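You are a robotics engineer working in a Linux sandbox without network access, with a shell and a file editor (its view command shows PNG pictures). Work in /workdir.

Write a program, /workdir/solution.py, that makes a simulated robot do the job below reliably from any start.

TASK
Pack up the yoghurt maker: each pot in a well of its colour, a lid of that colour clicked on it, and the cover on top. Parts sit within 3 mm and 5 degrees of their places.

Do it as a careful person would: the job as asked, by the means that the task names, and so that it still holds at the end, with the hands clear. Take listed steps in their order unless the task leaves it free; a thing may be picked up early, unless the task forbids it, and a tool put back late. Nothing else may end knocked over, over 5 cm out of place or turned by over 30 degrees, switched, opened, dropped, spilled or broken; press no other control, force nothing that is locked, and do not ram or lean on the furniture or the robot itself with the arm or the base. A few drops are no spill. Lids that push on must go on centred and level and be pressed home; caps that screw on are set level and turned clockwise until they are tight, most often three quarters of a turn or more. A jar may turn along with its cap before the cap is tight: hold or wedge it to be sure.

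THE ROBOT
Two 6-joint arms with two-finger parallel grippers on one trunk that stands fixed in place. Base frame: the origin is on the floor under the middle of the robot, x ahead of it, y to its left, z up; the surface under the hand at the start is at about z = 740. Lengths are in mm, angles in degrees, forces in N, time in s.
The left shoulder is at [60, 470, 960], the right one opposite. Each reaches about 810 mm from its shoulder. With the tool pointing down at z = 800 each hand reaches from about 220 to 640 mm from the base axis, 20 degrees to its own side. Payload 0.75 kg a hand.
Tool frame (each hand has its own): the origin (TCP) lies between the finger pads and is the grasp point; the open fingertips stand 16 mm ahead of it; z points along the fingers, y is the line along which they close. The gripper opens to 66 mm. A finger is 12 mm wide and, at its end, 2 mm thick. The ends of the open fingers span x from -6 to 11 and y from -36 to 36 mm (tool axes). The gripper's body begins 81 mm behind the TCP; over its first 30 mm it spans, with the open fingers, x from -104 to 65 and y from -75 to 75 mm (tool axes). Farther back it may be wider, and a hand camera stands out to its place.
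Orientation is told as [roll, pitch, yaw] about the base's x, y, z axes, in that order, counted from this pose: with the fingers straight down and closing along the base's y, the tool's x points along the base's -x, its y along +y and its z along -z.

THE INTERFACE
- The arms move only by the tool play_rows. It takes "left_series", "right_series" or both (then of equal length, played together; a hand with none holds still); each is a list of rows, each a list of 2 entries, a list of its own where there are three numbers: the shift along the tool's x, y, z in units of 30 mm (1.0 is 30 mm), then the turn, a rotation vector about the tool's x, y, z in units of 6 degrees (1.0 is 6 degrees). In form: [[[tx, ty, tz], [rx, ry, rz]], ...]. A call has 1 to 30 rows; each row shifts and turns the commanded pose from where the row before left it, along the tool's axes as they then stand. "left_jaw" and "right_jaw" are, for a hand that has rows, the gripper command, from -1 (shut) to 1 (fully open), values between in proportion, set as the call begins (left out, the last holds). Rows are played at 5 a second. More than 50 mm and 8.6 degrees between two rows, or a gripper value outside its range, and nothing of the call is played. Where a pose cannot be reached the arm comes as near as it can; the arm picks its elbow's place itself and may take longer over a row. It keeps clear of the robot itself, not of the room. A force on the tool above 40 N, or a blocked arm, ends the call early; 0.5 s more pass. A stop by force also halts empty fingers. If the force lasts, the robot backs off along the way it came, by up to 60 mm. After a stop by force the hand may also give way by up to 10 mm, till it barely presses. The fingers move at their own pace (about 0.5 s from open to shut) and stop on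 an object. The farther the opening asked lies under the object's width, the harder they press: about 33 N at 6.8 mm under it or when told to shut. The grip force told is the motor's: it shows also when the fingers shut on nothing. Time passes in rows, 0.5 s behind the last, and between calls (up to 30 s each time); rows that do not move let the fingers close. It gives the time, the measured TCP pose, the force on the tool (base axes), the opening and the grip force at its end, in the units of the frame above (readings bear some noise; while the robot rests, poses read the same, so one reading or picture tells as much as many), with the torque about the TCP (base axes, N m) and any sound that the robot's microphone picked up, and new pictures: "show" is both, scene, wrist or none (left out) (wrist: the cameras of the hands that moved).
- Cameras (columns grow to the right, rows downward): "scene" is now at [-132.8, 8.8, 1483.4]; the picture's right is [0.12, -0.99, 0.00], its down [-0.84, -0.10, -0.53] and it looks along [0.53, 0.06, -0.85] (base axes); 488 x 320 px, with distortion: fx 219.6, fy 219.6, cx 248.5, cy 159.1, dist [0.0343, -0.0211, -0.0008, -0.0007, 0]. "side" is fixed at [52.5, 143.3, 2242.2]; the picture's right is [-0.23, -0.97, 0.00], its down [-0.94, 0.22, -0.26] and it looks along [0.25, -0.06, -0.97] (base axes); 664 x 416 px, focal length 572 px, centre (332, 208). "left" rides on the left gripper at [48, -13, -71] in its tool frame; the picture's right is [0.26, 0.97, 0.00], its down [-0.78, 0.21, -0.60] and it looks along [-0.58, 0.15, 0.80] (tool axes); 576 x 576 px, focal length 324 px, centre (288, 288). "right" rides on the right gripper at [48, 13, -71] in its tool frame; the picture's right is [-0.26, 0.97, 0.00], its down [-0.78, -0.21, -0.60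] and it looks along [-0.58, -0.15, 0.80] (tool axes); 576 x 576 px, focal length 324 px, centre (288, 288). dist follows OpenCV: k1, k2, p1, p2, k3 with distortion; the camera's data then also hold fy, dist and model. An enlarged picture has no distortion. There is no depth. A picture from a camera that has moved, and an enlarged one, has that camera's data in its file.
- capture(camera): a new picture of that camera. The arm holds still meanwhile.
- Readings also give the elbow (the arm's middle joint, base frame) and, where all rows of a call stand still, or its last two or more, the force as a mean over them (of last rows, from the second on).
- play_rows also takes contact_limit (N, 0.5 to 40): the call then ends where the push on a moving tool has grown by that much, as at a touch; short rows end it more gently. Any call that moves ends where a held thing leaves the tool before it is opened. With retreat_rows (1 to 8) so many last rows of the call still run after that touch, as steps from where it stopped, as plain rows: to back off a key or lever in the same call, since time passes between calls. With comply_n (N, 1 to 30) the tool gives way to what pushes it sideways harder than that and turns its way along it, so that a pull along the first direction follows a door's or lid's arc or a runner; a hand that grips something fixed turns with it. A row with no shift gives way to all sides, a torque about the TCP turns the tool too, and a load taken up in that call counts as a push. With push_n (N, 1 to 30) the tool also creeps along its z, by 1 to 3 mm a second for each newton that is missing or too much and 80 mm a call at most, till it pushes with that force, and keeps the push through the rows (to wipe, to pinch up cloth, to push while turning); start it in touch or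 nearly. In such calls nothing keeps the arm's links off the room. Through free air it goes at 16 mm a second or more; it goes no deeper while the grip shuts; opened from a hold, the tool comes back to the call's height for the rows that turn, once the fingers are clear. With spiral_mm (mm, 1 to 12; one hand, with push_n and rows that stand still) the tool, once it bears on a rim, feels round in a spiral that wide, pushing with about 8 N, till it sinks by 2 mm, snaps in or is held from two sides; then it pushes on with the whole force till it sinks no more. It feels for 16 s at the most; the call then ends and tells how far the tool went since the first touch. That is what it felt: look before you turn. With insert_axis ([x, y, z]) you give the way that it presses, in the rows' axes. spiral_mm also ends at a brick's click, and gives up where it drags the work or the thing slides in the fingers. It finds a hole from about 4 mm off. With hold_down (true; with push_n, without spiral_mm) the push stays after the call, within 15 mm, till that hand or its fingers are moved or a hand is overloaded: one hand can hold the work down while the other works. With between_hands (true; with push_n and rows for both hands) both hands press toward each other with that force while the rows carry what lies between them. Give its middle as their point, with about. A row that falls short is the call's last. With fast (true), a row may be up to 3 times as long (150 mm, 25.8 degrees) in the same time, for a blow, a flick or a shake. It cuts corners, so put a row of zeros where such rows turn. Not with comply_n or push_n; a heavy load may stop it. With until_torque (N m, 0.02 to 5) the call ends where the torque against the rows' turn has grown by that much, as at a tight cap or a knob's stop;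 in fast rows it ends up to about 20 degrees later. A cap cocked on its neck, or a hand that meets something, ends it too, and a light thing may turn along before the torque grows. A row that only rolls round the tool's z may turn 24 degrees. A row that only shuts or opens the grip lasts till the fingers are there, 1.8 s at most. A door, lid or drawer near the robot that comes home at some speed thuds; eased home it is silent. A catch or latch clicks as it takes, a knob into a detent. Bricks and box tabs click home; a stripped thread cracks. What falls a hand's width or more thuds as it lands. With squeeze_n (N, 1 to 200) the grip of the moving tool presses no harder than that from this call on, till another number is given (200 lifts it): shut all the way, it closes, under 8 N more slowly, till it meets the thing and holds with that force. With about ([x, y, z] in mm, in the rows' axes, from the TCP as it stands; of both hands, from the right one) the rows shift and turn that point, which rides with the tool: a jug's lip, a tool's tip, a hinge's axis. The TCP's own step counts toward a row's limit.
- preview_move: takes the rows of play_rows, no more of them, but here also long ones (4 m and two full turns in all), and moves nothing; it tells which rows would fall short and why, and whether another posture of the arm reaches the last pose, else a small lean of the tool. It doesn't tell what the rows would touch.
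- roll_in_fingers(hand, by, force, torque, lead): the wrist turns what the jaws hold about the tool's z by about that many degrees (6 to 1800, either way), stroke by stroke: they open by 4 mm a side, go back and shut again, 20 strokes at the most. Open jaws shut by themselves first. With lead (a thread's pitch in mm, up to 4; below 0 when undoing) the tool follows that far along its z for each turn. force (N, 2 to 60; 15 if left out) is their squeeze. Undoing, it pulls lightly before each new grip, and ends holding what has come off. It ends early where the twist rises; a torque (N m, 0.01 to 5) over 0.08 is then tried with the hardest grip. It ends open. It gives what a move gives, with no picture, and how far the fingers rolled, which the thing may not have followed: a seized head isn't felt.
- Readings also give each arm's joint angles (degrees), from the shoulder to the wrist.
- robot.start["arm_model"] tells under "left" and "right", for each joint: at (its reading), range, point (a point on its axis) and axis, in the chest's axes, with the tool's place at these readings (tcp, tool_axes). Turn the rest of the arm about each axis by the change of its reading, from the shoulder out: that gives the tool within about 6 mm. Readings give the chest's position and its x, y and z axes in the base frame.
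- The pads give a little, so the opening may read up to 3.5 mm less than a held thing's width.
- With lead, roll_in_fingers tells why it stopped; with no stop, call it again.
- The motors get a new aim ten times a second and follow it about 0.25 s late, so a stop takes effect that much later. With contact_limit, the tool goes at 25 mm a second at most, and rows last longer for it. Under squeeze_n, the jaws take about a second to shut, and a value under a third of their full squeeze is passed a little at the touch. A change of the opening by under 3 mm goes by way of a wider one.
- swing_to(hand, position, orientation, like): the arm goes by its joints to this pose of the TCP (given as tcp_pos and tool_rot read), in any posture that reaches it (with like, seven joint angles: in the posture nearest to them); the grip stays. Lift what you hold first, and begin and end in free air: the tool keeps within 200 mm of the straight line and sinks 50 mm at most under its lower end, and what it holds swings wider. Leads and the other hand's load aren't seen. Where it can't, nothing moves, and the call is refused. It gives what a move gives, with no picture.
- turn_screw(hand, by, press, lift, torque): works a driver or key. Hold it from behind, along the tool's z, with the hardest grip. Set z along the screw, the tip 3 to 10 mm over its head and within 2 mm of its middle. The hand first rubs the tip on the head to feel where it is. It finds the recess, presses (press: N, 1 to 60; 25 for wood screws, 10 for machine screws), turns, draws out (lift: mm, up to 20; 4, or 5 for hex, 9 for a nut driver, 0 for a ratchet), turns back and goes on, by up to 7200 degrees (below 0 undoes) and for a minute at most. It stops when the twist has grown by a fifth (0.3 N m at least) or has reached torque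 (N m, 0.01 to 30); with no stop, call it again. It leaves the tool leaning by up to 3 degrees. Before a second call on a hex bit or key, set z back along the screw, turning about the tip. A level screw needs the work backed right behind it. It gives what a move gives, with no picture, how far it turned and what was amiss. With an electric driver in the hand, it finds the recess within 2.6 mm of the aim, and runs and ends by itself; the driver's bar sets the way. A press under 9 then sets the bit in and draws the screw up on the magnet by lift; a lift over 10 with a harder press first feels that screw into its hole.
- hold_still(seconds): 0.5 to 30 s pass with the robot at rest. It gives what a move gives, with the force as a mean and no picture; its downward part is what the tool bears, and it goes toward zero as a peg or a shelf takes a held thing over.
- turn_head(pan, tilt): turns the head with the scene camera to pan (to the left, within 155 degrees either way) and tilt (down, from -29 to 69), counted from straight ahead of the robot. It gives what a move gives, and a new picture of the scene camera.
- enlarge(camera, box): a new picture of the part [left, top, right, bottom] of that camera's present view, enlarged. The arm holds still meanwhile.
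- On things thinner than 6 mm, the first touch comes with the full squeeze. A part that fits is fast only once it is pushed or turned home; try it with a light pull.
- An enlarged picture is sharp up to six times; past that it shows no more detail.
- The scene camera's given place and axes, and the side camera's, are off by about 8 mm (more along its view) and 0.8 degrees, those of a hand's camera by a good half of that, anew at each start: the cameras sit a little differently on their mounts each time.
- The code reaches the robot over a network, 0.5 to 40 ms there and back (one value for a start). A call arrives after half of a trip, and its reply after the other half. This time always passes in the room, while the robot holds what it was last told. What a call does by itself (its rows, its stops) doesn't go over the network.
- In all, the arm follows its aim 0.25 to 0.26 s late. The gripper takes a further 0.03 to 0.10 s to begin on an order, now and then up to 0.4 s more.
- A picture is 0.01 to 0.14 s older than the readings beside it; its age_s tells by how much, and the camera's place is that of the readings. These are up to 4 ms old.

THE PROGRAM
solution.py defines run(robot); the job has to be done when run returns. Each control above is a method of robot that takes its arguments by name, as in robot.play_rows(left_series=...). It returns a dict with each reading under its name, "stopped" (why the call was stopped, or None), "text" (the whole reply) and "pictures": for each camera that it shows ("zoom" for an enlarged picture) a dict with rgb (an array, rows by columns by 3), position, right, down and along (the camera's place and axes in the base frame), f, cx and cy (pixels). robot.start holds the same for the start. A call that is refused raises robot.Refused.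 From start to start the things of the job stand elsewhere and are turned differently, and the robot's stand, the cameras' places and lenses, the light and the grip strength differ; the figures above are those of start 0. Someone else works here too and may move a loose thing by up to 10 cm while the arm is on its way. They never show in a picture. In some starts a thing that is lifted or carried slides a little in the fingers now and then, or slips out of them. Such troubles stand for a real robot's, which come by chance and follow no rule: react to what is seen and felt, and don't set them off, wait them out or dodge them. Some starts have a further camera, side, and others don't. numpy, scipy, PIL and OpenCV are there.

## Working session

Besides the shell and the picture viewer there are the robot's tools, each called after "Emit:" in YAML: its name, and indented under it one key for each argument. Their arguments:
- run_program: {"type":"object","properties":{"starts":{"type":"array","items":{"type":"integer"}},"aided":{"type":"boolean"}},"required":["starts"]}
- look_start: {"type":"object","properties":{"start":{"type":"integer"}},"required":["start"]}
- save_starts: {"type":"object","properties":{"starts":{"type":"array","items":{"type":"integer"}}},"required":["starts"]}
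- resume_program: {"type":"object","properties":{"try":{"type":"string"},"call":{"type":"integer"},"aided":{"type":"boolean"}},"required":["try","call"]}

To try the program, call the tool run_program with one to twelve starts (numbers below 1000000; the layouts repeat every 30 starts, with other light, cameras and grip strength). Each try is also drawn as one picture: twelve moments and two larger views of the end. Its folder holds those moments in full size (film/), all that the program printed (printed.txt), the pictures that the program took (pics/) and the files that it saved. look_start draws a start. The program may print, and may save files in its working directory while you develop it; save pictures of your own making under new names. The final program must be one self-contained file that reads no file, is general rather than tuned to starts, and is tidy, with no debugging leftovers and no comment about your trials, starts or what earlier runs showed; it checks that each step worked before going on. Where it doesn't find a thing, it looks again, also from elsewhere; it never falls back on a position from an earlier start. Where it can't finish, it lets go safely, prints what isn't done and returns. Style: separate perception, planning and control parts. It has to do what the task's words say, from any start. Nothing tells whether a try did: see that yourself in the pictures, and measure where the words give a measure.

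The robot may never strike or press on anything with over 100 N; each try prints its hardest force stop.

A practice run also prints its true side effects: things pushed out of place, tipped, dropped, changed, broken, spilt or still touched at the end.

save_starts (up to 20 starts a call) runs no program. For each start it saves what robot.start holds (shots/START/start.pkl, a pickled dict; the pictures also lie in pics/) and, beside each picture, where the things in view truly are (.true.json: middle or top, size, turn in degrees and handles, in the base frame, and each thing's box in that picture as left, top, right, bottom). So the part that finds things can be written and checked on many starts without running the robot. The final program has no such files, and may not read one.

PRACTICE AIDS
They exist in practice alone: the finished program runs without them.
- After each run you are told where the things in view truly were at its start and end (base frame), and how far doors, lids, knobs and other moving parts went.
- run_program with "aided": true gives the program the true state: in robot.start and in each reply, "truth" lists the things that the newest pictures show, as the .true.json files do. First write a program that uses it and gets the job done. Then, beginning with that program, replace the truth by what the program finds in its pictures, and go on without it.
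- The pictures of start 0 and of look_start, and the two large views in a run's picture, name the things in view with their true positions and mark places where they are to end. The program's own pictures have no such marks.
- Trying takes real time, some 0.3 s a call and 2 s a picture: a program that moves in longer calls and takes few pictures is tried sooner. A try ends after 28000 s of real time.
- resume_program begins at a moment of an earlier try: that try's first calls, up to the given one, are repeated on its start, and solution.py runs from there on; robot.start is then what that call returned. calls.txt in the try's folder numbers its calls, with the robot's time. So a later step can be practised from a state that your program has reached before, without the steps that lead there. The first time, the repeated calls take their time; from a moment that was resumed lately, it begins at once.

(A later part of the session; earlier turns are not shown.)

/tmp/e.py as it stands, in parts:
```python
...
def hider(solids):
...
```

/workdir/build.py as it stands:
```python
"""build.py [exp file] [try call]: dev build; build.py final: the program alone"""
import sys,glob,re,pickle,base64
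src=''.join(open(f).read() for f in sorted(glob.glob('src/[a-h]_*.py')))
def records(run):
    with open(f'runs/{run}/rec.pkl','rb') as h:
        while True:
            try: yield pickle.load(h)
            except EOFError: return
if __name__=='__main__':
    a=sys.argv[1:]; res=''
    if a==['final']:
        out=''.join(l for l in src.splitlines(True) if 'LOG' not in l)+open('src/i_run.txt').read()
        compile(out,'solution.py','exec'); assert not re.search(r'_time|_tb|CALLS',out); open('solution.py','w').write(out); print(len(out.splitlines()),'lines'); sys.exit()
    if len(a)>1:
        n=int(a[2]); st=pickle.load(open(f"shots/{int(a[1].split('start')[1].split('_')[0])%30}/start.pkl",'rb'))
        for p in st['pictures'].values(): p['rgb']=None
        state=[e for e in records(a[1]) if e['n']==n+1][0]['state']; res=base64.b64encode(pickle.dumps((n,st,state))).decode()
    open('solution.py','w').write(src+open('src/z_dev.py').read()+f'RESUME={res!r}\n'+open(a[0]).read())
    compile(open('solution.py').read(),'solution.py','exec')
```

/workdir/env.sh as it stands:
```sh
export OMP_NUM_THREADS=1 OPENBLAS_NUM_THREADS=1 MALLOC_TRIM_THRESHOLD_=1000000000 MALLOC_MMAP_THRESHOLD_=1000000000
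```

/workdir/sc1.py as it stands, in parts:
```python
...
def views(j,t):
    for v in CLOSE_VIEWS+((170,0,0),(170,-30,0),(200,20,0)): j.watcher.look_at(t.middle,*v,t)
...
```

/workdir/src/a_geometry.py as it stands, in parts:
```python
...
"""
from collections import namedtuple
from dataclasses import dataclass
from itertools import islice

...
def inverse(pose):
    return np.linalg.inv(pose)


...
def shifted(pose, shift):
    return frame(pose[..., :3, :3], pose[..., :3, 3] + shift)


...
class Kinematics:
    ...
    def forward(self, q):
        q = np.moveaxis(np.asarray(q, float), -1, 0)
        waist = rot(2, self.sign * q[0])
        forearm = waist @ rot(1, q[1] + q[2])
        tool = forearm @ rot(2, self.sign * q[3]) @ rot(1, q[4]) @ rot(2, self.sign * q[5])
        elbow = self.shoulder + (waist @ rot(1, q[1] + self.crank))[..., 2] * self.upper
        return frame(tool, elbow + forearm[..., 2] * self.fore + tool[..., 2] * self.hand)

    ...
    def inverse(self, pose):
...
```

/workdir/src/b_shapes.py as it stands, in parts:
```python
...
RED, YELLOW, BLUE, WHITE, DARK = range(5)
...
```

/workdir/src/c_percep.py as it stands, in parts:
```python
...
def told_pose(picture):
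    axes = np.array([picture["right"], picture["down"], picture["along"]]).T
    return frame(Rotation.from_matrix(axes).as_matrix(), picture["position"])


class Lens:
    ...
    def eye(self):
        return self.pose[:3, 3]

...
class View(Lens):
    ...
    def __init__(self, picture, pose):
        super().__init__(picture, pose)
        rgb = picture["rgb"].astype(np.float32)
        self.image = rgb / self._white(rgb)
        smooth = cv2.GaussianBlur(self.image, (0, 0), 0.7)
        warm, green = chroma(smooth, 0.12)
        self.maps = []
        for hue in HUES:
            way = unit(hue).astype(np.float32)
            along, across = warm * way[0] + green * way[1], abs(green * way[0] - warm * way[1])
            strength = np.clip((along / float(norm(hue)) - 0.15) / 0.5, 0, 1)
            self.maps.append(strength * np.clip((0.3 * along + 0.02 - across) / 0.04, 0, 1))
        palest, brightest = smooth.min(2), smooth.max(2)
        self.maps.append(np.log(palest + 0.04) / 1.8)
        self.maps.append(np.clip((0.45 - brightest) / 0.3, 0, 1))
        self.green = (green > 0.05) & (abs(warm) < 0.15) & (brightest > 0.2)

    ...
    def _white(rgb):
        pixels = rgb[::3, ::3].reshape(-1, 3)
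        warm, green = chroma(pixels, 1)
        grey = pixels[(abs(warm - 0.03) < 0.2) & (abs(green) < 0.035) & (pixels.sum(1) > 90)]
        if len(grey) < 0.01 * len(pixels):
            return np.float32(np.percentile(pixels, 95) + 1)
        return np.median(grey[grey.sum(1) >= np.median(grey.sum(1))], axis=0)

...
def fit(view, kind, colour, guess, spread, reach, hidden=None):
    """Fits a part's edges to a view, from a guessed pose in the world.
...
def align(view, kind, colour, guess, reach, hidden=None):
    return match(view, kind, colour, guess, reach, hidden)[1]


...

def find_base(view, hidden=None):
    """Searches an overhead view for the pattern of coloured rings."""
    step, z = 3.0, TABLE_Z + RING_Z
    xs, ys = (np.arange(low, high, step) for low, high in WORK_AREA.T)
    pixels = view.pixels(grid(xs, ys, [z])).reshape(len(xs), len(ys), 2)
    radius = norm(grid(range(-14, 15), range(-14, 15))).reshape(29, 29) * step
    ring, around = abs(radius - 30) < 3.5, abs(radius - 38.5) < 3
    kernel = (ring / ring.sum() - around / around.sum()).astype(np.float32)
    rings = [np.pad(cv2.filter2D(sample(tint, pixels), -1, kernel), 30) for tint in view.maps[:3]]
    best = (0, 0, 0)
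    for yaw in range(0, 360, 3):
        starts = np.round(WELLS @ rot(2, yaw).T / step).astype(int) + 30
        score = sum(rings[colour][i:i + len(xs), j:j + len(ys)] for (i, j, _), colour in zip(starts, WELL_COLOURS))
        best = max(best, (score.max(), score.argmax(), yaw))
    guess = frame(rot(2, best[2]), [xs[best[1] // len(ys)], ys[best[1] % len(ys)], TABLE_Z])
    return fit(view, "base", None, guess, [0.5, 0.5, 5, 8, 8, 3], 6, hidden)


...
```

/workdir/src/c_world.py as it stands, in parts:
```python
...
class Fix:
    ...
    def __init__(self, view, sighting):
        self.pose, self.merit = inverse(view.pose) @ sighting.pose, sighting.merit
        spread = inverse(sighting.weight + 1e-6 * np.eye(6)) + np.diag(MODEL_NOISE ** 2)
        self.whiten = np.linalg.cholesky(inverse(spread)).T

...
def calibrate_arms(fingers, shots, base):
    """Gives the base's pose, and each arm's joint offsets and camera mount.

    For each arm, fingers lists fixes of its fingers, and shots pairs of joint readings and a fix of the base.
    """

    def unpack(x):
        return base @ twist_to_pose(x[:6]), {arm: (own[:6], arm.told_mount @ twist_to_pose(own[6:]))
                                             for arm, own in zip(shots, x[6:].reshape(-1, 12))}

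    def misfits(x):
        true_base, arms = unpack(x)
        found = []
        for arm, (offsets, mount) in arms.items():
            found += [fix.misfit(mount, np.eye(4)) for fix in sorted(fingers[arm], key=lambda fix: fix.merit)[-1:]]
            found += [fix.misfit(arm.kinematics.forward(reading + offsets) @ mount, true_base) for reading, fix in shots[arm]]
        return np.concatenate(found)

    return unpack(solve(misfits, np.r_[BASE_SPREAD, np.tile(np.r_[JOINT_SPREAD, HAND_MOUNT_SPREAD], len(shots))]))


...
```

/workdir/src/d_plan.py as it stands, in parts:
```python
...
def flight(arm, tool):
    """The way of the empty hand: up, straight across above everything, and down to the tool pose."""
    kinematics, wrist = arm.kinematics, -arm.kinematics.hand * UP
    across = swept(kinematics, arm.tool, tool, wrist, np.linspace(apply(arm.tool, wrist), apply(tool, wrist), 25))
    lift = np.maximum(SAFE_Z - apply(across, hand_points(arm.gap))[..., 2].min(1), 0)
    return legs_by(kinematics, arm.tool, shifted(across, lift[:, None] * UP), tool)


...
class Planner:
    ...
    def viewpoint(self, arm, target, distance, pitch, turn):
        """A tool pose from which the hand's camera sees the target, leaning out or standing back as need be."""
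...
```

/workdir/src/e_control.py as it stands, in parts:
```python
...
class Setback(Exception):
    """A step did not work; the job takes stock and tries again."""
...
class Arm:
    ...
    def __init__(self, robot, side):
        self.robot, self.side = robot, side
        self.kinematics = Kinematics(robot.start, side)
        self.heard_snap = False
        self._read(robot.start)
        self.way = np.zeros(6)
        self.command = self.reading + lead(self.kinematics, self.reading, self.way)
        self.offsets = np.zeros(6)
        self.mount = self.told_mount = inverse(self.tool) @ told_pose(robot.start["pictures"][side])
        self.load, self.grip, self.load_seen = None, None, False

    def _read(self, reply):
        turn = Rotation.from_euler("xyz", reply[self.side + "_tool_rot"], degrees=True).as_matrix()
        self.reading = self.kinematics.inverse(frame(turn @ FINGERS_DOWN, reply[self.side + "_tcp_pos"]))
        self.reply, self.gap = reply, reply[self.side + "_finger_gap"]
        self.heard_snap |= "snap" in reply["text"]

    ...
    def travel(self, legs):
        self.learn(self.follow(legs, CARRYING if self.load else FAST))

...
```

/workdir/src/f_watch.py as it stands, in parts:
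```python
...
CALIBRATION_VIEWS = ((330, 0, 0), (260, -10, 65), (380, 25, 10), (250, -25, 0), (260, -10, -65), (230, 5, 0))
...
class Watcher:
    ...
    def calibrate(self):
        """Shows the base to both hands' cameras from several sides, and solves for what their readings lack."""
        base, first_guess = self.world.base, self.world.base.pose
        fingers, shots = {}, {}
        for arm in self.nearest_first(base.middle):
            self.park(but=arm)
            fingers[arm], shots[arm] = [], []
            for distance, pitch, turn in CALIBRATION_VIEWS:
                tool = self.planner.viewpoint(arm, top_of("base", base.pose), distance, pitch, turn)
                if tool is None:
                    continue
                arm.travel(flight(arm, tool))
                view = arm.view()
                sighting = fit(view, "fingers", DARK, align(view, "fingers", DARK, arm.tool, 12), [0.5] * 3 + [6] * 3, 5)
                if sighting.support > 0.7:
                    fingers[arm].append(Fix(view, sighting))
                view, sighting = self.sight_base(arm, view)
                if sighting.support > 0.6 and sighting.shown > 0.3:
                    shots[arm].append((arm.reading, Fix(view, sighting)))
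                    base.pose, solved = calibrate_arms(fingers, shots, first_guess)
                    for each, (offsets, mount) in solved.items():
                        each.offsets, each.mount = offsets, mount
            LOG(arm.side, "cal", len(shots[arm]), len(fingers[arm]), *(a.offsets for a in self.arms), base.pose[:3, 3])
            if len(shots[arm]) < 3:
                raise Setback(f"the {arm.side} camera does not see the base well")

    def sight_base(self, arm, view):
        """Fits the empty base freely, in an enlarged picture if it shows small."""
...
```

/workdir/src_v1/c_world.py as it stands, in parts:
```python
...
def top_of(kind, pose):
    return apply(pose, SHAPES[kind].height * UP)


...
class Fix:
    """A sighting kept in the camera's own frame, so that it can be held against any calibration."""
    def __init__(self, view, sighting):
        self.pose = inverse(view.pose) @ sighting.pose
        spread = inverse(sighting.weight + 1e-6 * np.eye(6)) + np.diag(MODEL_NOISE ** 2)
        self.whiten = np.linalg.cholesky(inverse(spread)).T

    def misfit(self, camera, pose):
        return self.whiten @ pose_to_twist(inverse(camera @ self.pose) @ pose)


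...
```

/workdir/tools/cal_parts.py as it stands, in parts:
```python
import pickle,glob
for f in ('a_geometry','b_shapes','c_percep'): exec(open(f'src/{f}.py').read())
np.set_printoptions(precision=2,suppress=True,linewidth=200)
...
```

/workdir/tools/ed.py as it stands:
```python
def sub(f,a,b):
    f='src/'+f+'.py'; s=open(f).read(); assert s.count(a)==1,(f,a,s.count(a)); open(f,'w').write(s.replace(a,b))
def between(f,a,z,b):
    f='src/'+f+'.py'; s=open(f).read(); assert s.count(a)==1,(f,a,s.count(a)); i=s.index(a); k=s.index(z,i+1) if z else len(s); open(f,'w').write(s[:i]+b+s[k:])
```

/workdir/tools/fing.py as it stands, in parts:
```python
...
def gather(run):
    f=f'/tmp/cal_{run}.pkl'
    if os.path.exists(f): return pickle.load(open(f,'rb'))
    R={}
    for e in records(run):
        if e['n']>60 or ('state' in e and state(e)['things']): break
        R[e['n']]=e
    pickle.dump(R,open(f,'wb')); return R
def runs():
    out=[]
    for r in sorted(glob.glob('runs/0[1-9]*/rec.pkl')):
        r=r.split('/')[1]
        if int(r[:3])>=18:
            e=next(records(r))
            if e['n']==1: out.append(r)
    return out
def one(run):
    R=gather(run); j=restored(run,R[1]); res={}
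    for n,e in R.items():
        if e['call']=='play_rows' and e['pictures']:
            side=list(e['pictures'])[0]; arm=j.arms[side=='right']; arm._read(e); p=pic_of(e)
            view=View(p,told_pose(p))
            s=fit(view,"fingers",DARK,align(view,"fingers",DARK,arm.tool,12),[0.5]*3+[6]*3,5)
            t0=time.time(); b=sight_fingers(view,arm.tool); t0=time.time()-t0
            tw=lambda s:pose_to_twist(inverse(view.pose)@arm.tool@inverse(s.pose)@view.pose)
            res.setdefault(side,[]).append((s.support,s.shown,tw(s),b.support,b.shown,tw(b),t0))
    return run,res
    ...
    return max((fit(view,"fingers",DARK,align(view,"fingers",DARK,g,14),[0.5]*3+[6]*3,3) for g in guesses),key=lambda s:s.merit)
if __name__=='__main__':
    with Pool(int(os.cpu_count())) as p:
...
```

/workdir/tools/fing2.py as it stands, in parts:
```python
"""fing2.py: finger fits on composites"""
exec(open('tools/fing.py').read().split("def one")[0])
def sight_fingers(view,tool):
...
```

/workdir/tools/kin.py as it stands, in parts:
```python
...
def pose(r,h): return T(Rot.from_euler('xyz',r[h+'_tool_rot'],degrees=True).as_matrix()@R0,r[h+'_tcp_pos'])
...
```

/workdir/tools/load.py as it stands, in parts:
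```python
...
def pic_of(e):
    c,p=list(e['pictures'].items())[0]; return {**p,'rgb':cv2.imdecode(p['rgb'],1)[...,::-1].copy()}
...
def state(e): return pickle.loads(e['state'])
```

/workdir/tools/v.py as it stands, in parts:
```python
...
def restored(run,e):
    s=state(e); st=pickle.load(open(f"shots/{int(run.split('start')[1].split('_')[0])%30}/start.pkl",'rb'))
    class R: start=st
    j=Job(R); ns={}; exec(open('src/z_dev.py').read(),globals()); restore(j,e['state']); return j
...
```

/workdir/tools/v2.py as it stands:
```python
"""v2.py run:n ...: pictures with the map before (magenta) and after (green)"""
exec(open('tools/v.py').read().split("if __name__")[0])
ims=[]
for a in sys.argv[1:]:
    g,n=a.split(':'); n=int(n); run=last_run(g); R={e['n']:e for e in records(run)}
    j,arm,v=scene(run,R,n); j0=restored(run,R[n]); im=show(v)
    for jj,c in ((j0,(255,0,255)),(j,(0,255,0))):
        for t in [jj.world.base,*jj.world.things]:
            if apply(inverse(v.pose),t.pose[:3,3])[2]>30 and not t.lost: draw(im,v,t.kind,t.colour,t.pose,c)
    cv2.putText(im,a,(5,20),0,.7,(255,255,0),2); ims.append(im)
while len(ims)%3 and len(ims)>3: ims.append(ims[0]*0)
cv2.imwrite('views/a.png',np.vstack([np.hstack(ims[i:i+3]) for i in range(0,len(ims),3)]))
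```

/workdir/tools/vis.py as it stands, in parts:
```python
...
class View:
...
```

View /workdir/views/a.png

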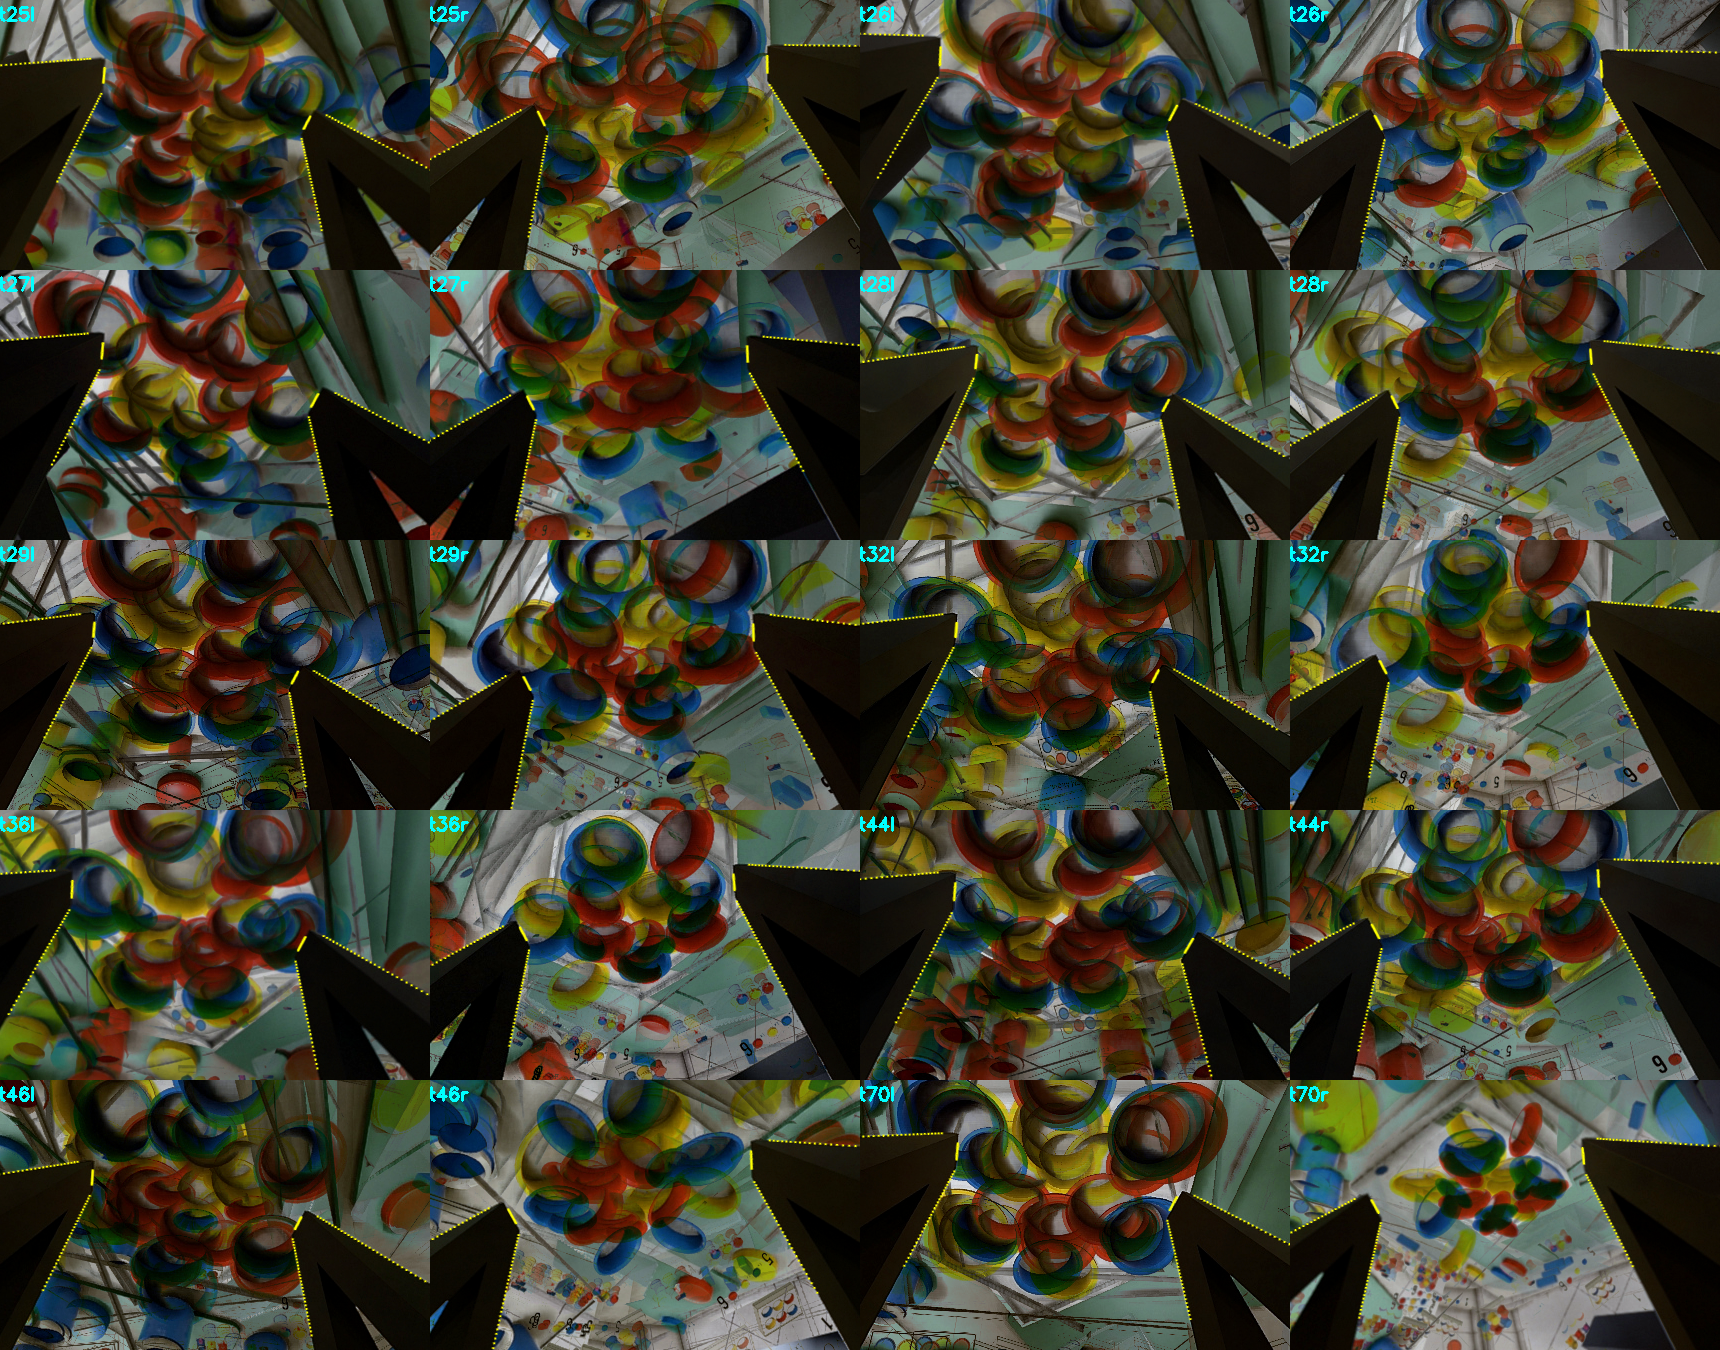

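```bash
cd /workdir && . ./env.sh && cp -r src src_v2 && python - <<'E'
exec(open('tools/ed.py').read())
sub('a_geometry','from collections import namedtuple\n','from collections import namedtuple\nfrom copy import copy\n')
sub('c_percep','''        self.image = rgb / self._white(rgb)
        smooth = cv2.GaussianBlur(self.image, (0, 0), 0.7)
''','''        self._develop(rgb / self._white(rgb))

    def with_image(self, image):
        view = copy(self)
        view._develop(image)
        return view

    def _develop(self, image):
        self.image, smooth = image, cv2.GaussianBlur(image, (0, 0), 0.7)
''')
sub('c_percep','''def find_base(view, hidden=None):''','''def find_fingers(views, tool):
    """Fits the open fingers to the latest of their camera's views.

    A finger's face may gleam in any one picture, but the fingers keep their place while all else changes,
    so each pixel is taken from where it is darkest, or second darkest.
    """
    images = np.sort([view.image for view in views], axis=0)[:2]
    guesses = [shifted(tool, depth * views[-1].pose[:3, 2]) for depth in range(-18, 19, 6)]
    return max((fit(view, "fingers", DARK, align(view, "fingers", DARK, guess, 14), [0.5] * 3 + [6] * 3, 3)
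                for view in map(views[-1].with_image, images) for guess in guesses), key=lambda found: found.merit)


def find_base(view, hidden=None):''')
sub('c_world','''    For each arm, fingers lists fixes of its fingers, and shots pairs of joint readings and a fix of the base.''','''    For each arm, fingers holds a fix of its fingers, and shots pairs of joint readings and a fix of the base.''')
sub('c_world','''            found += [fix.misfit(mount, np.eye(4)) for fix in sorted(fingers[arm], key=lambda fix: fix.merit)[-1:]]
''','''            found += [fingers[arm].misfit(mount, np.eye(4))] if arm in fingers else []
''')
sub('c_world','''        self.pose, self.merit = inverse(view.pose) @ sighting.pose, sighting.merit
''','''        self.pose = inverse(view.pose) @ sighting.pose
''')
between('f_watch','            fingers[arm], shots[arm] = [], []','                view, sighting = self.sight_base','''            views, shots[arm] = [arm.first_view], []
            for distance, pitch, turn in CALIBRATION_VIEWS:
                tool = self.planner.viewpoint(arm, top_of("base", base.pose), distance, pitch, turn)
                if tool is None:
                    continue
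                arm.travel(flight(arm, tool))
                views.append(arm.view())
                sighting = find_fingers(views, arm.tool)
                if sighting.merit > 0.75:
                    fingers[arm] = Fix(views[-1], sighting)
''')
sub('f_watch','self.sight_base(arm, view)\n','self.sight_base(arm, views[-1])\n')
sub('f_watch','''len(shots[arm]), len(fingers[arm]), *(a.offsets for a in self.arms), base.pose[:3, 3])
            if len(shots[arm]) < 3:
                raise Setback(f"the {arm.side} camera does not see the base well")''','''len(shots[arm]), *(a.offsets for a in self.arms), base.pose[:3, 3])
            if len(shots[arm]) < 3 or arm not in fingers:
                raise Setback(f"the {arm.side} camera does not see the base and its fingers well")''')
sub('e_control','''        self.mount = self.told_mount = inverse(self.tool) @ told_pose(robot.start["pictures"][side])
''','''        picture = robot.start["pictures"][side]
        self.first_view = View(picture, told_pose(picture))
        self.mount = self.told_mount = inverse(self.tool) @ self.first_view.pose
''')
E
cat > tools/cal.py <<'E'
"""cal.py run...: replays the calibration from a run's pictures; prints residuals"""
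exec(open('tools/fing.py').read().split("def one")[0])
def replay(run):
    f=f'/tmp/fix_{run}.pkl'
    R=gather(run); j=restored(run,R[1]); w=j.world
    first=next(n for n in R if state(R[n])['base']); base0=state(R[first])['base']['pose']
    fingers={}; shots={a:[] for a in j.arms}; views={a:[] for a in j.arms}
    for n,e in R.items():
        if e['call']=='play_rows' and e['pictures']:
            jj=restored(run,e); side=list(e['pictures'])[0]; arm=jj.arms[side=='right']; key=j.arms[side=='right']; arm._read(e)
            view=View(pic_of(e),arm.tool@arm.mount); key.told_mount=inverse(arm.kinematics.forward(arm.reading))@told_pose(pic_of(e))
            views[key].append(view); fingers[key]=arm.tool
            hidden,spread=hider(arm.solids),[4,4,4,20,20,20]
            b=fit(view,"base",None,align(view,"base",None,jj.world.base.pose,50,hidden),spread,10,hidden); v2=view
            if n+1 in R and R[n+1]['call']=='enlarge' and R[n+1]['kw']['camera']==side:
                v2=View(pic_of(R[n+1]),arm.tool@arm.mount); b=fit(v2,"base",None,b.pose,spread,3,hidden)
            if b.support>0.6 and b.shown>0.3: shots[key].append((arm.reading,Fix(v2,b)))
    fingers={a:Fix(views[a][-1],find_fingers(views[a],t)) for a,t in fingers.items()}
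    return j,base0,fingers,shots,R
if __name__=='__main__':
  for run in sys.argv[1:] or [r for r in runs() if r[:3] not in ('020','021','023','024')]:
    j,base0,fingers,shots,R=replay(run)
    base,solved=calibrate_arms(fingers,shots,base0)
    T=json.load(open(glob.glob(f"shots/{int(run.split('start')[1])%30}/pics/*scene*.true.json")[0]))['things'][0]['centre']
    old=next(state(e)['base']['pose'] for e in records(run) if state(e)['things'])
    print(run,'old err',old[:2,3]-T[:2],'new',base[:2,3]-T[:2],end=' ')
    for arm,(off,mount) in solved.items():
        m=np.array([f.misfit(arm.kinematics.forward(r+off)@mount,base) for r,f in shots[arm]])
        print(arm.side[0],off.round(1),'rms %.1f fing %.1f'%(np.sqrt((m**2).mean()),np.sqrt((fingers[arm].misfit(mount,np.eye(4))**2).mean())),end=' ')
    print()
E
time python tools/cal.py
```

```text
018_start2 old err [ 0.45 -0.88] new [ 2.2  -1.06] l [-1.6 -0.5  0.7  3.8 -0.5  0.8] rms 1.2 fing 0.5 r [ 1.7  0.4 -0.2 -3.9 -2.6 -0.7] rms 1.4 fing 0.7 
018_start3 old err [4.04 3.34] new [4.73 3.31] l [-0.8 -0.3  0.2  1.4 -1.1 -2. ] rms 0.8 fing 0.5 r [-1.1 -0.1  0.2  2.5 -0.3 -2.1] rms 1.0 fing 1.1 
018_start4 old err [7.95 1.31] new [8.2  1.33] l [-0.4 -0.6  0.7  0.4 -1.9  2.3] rms 1.0 fing 0.3 r [ 0.2  0.3 -0.6  0.2 -1.9  0.8] rms 0.6 fing 0.4 
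018_start5 old err [-0.17  5.3 ] new [-0.66  5.65] l [ 0.5 -0.1  0.3 -2.8  0.3  1.2] rms 0.8 fing 0.5 r [ 0.3  0.1  0.2  0.7 -1.8 -1.4] rms 0.5 fing 0.5 
018_start6 old err [2.73 2.  ] new [3.41 1.59] l [ 0.  -0.3  0.4 -0.1 -0.9  1.3] rms 0.8 fing 0.7 r [-1.8 -0.6  1.   3.7  0.6 -3.7] rms 0.7 fing 0.3 
019_start0 old err [-2.7  -1.21] new [-2.74 -1.3 ] l [-1.2 -0.4  0.6  3.1  0.8  1.9] rms 1.0 fing 0.5 r [ 0.7  0.1  0.1 -2.2  0.7 -1.7] rms 0.8 fing 0.5 
022_start1 old err [-0.96 -3.19] new [-1.01 -3.23] l [ 0.2 -0.2  0.4  0.2 -0.2  3.2] rms 1.1 fing 0.7 r [-0.5  0.4 -1.4  0.9  2.9  0.3] rms 1.2 fing 1.0 
022_start11 old err [-3.82 -3.71] new [-3.86 -3.81] l [-0.3 -0.3  0.3  2.2  0.6 -3.1] rms 0.7 fing 0.5 r [-0.1  0.5 -0.2 -1.6  3.5 -0.6] rms 1.1 fing 0.6 
022_start3 old err [4.93 3.23] new [4.95 3.25] l [-0.8 -0.3  0.2  1.5 -1.1 -2. ] rms 1.0 fing 0.6 r [-1.1 -0.   0.1  2.5 -0.2 -2.1] rms 1.1 fing 1.1 
022_start7 old err [2.2  1.39] new [2.18 1.41] l [ 0.5 -0.5  0.9 -2.  -0.7 -1.9] rms 1.3 fing 1.0 r [ 0.3 -0.2  0.4 -0.5 -0.9  1.5] rms 0.9 fing 0.8 
022_start8 old err [ 0.69 -0.41] new [ 0.73 -0.36] l [-0.  -0.4  0.5  0.1 -0.5  2.9] rms 0.9 fing 0.6 r [-1.2  0.1 -0.   2.7  1.3  0.6] rms 0.6 fing 0.5 
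022_start9 old err [-5.7   2.25] new [-5.7   2.31] l [ 1.6  0.2  0.1 -4.1  1.5  2. ] rms 1.5 fing 0.5 r [ 1.4  0.2  0.2 -3.4  0.8 -1. ] rms 1.2 fing 1.2 
025_start12 old err [ 2.4  -0.01] new [2.45 0.01] l [-0.9 -0.2  0.2  2.2  0.4  1.8] rms 1.4 fing 1.0 r [ 0.2 -0.1  0.1 -0.8  0.4  0.2] rms 1.3 fing 0.5 
025_start13 old err [2.28 6.18] new [2.27 6.18] l [-0.2 -0.1  0.4 -1.3  0.2 -1.6] rms 0.6 fing 0.8 r [-1.5 -0.4  0.4  5.1 -0.9  4.2] rms 0.6 fing 0.4 
025_start14 old err [ 0.71 -3.09] new [ 0.82 -3.23] l [ 0.4 -0.1  0.2  0.  -1.3 -0.6] rms 0.7 fing 0.7 r [ 0.2  0.2  0.1 -1.9  0.8 -0.9] rms 0.6 fing 0.5 
025_start15 old err [-2.53  0.7 ] new [-2.46  0.76] l [ 0.5 -0.   0.1 -1.3  0.8 -0.8] rms 1.0 fing 0.6 r [-0.1  0.5 -0.6 -0.7  2.1 -1.7] rms 0.7 fing 0.9 
025_start16 old err [-5.28  6.72] new [-5.25  6.73] l [ 0.9  0.3 -0.3 -4.4  2.3  0.1] rms 0.8 fing 0.3 r [-1.   0.2 -0.6  4.5  0.2 -0.4] rms 1.0 fing 0.5 
025_start17 old err [-0.68 -2.59] new [-0.72 -2.57] l [-2.6  0.  -0.4  6.8  1.8  0.9] rms 0.8 fing 0.7 r [ 1.   0.1 -0.  -3.5  0.7 -1.6] rms 0.8 fing 0.4 
025_start18 old err [4.79 2.06] new [4.77 2.05] l [ 0.2  0.1 -0.1 -0.8 -1.2  0.3] rms 0.5 fing 0.4 r [-0.4 -0.1 -0.   1.4 -1.   1.9] rms 0.5 fing 0.2 
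025_start19 old err [ 3.28 -3.43] new [ 3.26 -3.37] l [-0.4  0.  -0.4  2.6 -1.1 -3.8] rms 0.8 fing 0.4 r [ 0.2 -0.1  0.3 -1.9 -0.3  2. ] rms 0.8 fing 0.3 
025_start20 old err [4.13 9.44] new [4.15 9.49] l [ 0.2  0.1 -0.1 -3.7 -0.2  1.9] rms 0.9 fing 0.6 r [ 0.1  0.4 -0.9  2.2 -3.  -2.3] rms 0.8 fing 0.6 
025_start21 old err [3.79 3.05] new [3.85 3.11] l [-0.6 -0.4  0.1  1.  -0.3 -0.3] rms 0.7 fing 0.5 r [-0.8 -0.1 -0.2  2.4 -0.5  2. ] rms 0.9 fing 0.5 
025_start22 old err [1.87 4.79] new [1.93 4.84] l [-0.3 -0.6  0.8 -0.6 -0.2 -1.2] rms 1.0 fing 0.6 r [ 0.8  0.1  0.3 -1.1 -1.7 -2.5] rms 1.0 fing 1.0 
025_start23 old err [0.48 2.68] new [0.45 2.68] l [ 0.7 -0.2  0.2 -2.3 -0.1  2. ] rms 1.0 fing 0.7 r [-0.2  0.5 -0.3 -0.2  0.8 -2.2] rms 1.3 fing 0.9 
031_start21 old err [4.25 3.03] new [4.31 3.08] l [-0.6 -0.3  0.1  1.  -0.4 -0.3] rms 0.6 fing 0.6 r [-0.9 -0.2 -0.1  2.5 -0.5  1.8] rms 0.7 fing 0.4 
031_start24 old err [ 0.14 -0.84] new [ 0.2  -0.81] l [-0.3 -0.2  0.3  1.1  0.1 -0.3] rms 1.1 fing 0.9 r [ 1.1  0.4 -0.  -3.7  0.7 -0.6] rms 1.3 fing 0.8 
031_start25 old err [-2.92 -1.2 ] new [-2.82 -1.22] l [-0.2 -0.3  0.3  0.2  0.8  2.7] rms 1.3 fing 0.6 r [ 0.3  0.1 -0.4 -0.4  1.1  0.2] rms 0.6 fing 0.4 
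031_start26 old err [ 1.35 -2.2 ] new [ 1.32 -2.26] l [-0.5  0.2 -0.4  2.  -0.6 -2.8] rms 1.0 fing 0.6 r [-0.2  0.3 -0.6 -0.5  1.1  1.3] rms 1.0 fing 0.5 
031_start27 old err [8.04 8.76] new [8.12 8.83] l [-0.3 -0.1  0.1 -3.4 -0.1  2.5] rms 0.9 fing 0.5 r [ 0.1 -0.1 -0.1  2.5 -4.6 -0.2] rms 0.9 fing 0.7 
031_start28 old err [9.7  7.64] new [5.   1.82] l [ 1.  -0.1  0.  -2.9 -1.2  1.6] rms 0.8 fing 0.8 r [-1.4 -0.3  0.2  3.1  0.3  1. ] rms 0.7 fing 0.6 
031_start29 old err [-1.09 -4.37] new [-1.1  -4.35] l [ 1.2 -0.   0.2 -1.4 -1.2 -3.3] rms 0.9 fing 0.5 r [ 1.1  0.1 -0.2 -3.9  1.4  1.8] rms 0.8 fing 0.5 
031_start32 old err [3.76 1.2 ] new [3.85 1.25] l [-1.6 -0.5  0.6  3.4 -0.4  0.8] rms 0.8 fing 0.6 r [ 1.7  0.1  0.5 -4.1 -3.4 -0.8] rms 1.1 fing 0.7 
031_start36 old err [2.8  0.67] new [2.84 0.68] l [ 0.1 -0.1  0.1 -0.1 -0.7  1.1] rms 0.8 fing 0.7 r [-1.9 -0.6  1.   3.8  0.7 -3.7] rms 0.5 fing 0.4 
031_start44 old err [ 2.06 -2.63] new [ 2.07 -2.6 ] l [ 0.4 -0.2  0.5 -0.1 -1.6 -0.5] rms 1.0 fing 0.7 r [ 0.3  0.1  0.3 -2.   0.5 -1.1] rms 0.9 fing 0.8 
031_start46 old err [-5.15  9.67] new [-5.13  9.71] l [ 0.9  0.5 -0.4 -4.8  2.5 -0.2] rms 1.3 fing 0.4 r [-1.   0.1 -0.   4.5 -0.6  0.2] rms 0.8 fing 0.5 
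031_start70 old err [-5.56  2.78] new [-5.52  2.71] l [-0.5 -0.1  0.3  0.3  1.8  0. ] rms 1.0 fing 0.5 r [ 0.2  0.  -0.3  0.4  0.8 -1.8] rms 1.0 fing 1.2 
real	7m7.284s
user	7m3.334s
sys	0m3.743s
```

```bash
cd /workdir && . ./env.sh && ./L 031_start29 240 | tail -32; python tools/v2.py 031_start29:115 031_start29:118 031_start29:120 031_start29:122 2>&1 | tail -3; grep -n "show" runs/031_start29/calls.txt | sed -n '25,45p' | cut -c1-100
```

```text
115   look 8.2s 1 LOST blue pot UNSEEN blue pot blue lid [125.4 -14.2  -3.4]
115 SETBACK the blue pot is not where it was
120   look 6.1s 3 blue pot [-105.9   81.4  -52.9] tilt 140
120 MOVE left blue pot 3 False 5.58 35.00
123   look 0.1s 1 blue pot [-0.5 -0.4  0.6]
126   look 0.2s 1 blue pot [-0.   0.   0.2]
128   gap 53.20 [ 1.13 -0.95  0.69] [633.48  58.08 740.05] 0.03
130   in hand [-0.04 -0.49 -0.    1.81  0.01  0.04] (0.44 0.93) 53.20
130   look 0.8s 3 base [-0.5  0.1  0. ] blue lid [-11.4 -28.7  -5.9] tilt 3
132   in hand [-0.    0.03 -0.   -0.21  0.07  0.05] (0.56 0.94) 53.20
132   look 0.5s 2 base [ 0.1  0.2 -0. ]
134   settled 1 [ 0.17  0.48 -0.41]
135   enter [-0.3  -0.11 15.07]
136   floor [ 0.05 -1.32  0.16]
141   look 0.6s 3 blue pot [-0.3 -0.  -0.6]
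141   left [-0.02 -0.   49.31  0.96 -0.12 -0.4 ] True
141 MOVE right blue pot None ([310.   14.5 767. ] 90.00) 13.52 -109.00
144   look 0.4s 2 UNSEEN blue pot blue lid [ 5.4 13.9 -2.1]
144 SETBACK the blue pot is not where it was
148   look 13.0s 4 blue pot [ 6.2 -1.5 -6.6] tilt 162
148 MOVE right blue pot None ([310.   14.5 767. ] 90.00) 14.85 -109.00
150   look 0.2s 1 UNSEEN blue pot
150 SETBACK the blue pot is not where it was
154   look 12.9s 5 blue lid [-11.1   4.4  22.8] tilt 16 blue pot [-5.7  0.5  4.2] tilt 178
154 MOVE right blue pot None ([310.   14.5 767. ] 90.00) 15.40 -109.00
156   look 0.1s 0 UNSEEN blue pot
156 SETBACK the blue pot is not where it was
160   look 11.8s 5 blue pot [2.4 0.7 5.4] tilt 161
160 MOVE right blue pot None ([310.   14.5 767. ] 90.00) 14.82 -109.00
162   look 0.1s 1 UNSEEN blue pot
162 SETBACK the blue pot is not where it was
166 END ['blue pot', 'yellow pot', 'red pot', 'yellow lid', 'red lid', 'blue lid', 'blue lid', 'yellow lid', 'red lid', 'cover']
            ~~~~~^^^^^^^^^
  File "<string>", line 8, in scene
IndexError: list index out of range
```

```bash
cd /workdir && . ./env.sh && sed -i "s/        for p in st\['pictures'\].values(): p\['rgb'\]=None/        for p in st['pictures'].values(): p['rgb']=None/" build.py && python tools/v2.py 031_start29:115 031_start29:120 031_start29:144 031_start29:148 031_start29:154 031_start29:156; ./L 031_start29 240 | sed -n '1,200p' | grep -n -B6 -A1 '^115   look'
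```

```text
40-103   enter [-0.14 -0.04 16.65]
41-104   floor [-0.03  0.05  2.29]
42-109   look 0.6s 4 red pot [-0.6  0.2 -3.1]
43-109   left [ 0.07  0.03 48.92 -0.12 -0.06 -0.69] True
44-109 MOVE right blue pot 3 False 0.99 15.00
45-112   look 0.5s 4 blue pot [-0.4 -1.8  0.5]
46:115   look 8.2s 1 LOST blue pot UNSEEN blue pot blue lid [125.4 -14.2  -3.4]
47-115 SETBACK the blue pot is not where it was
```

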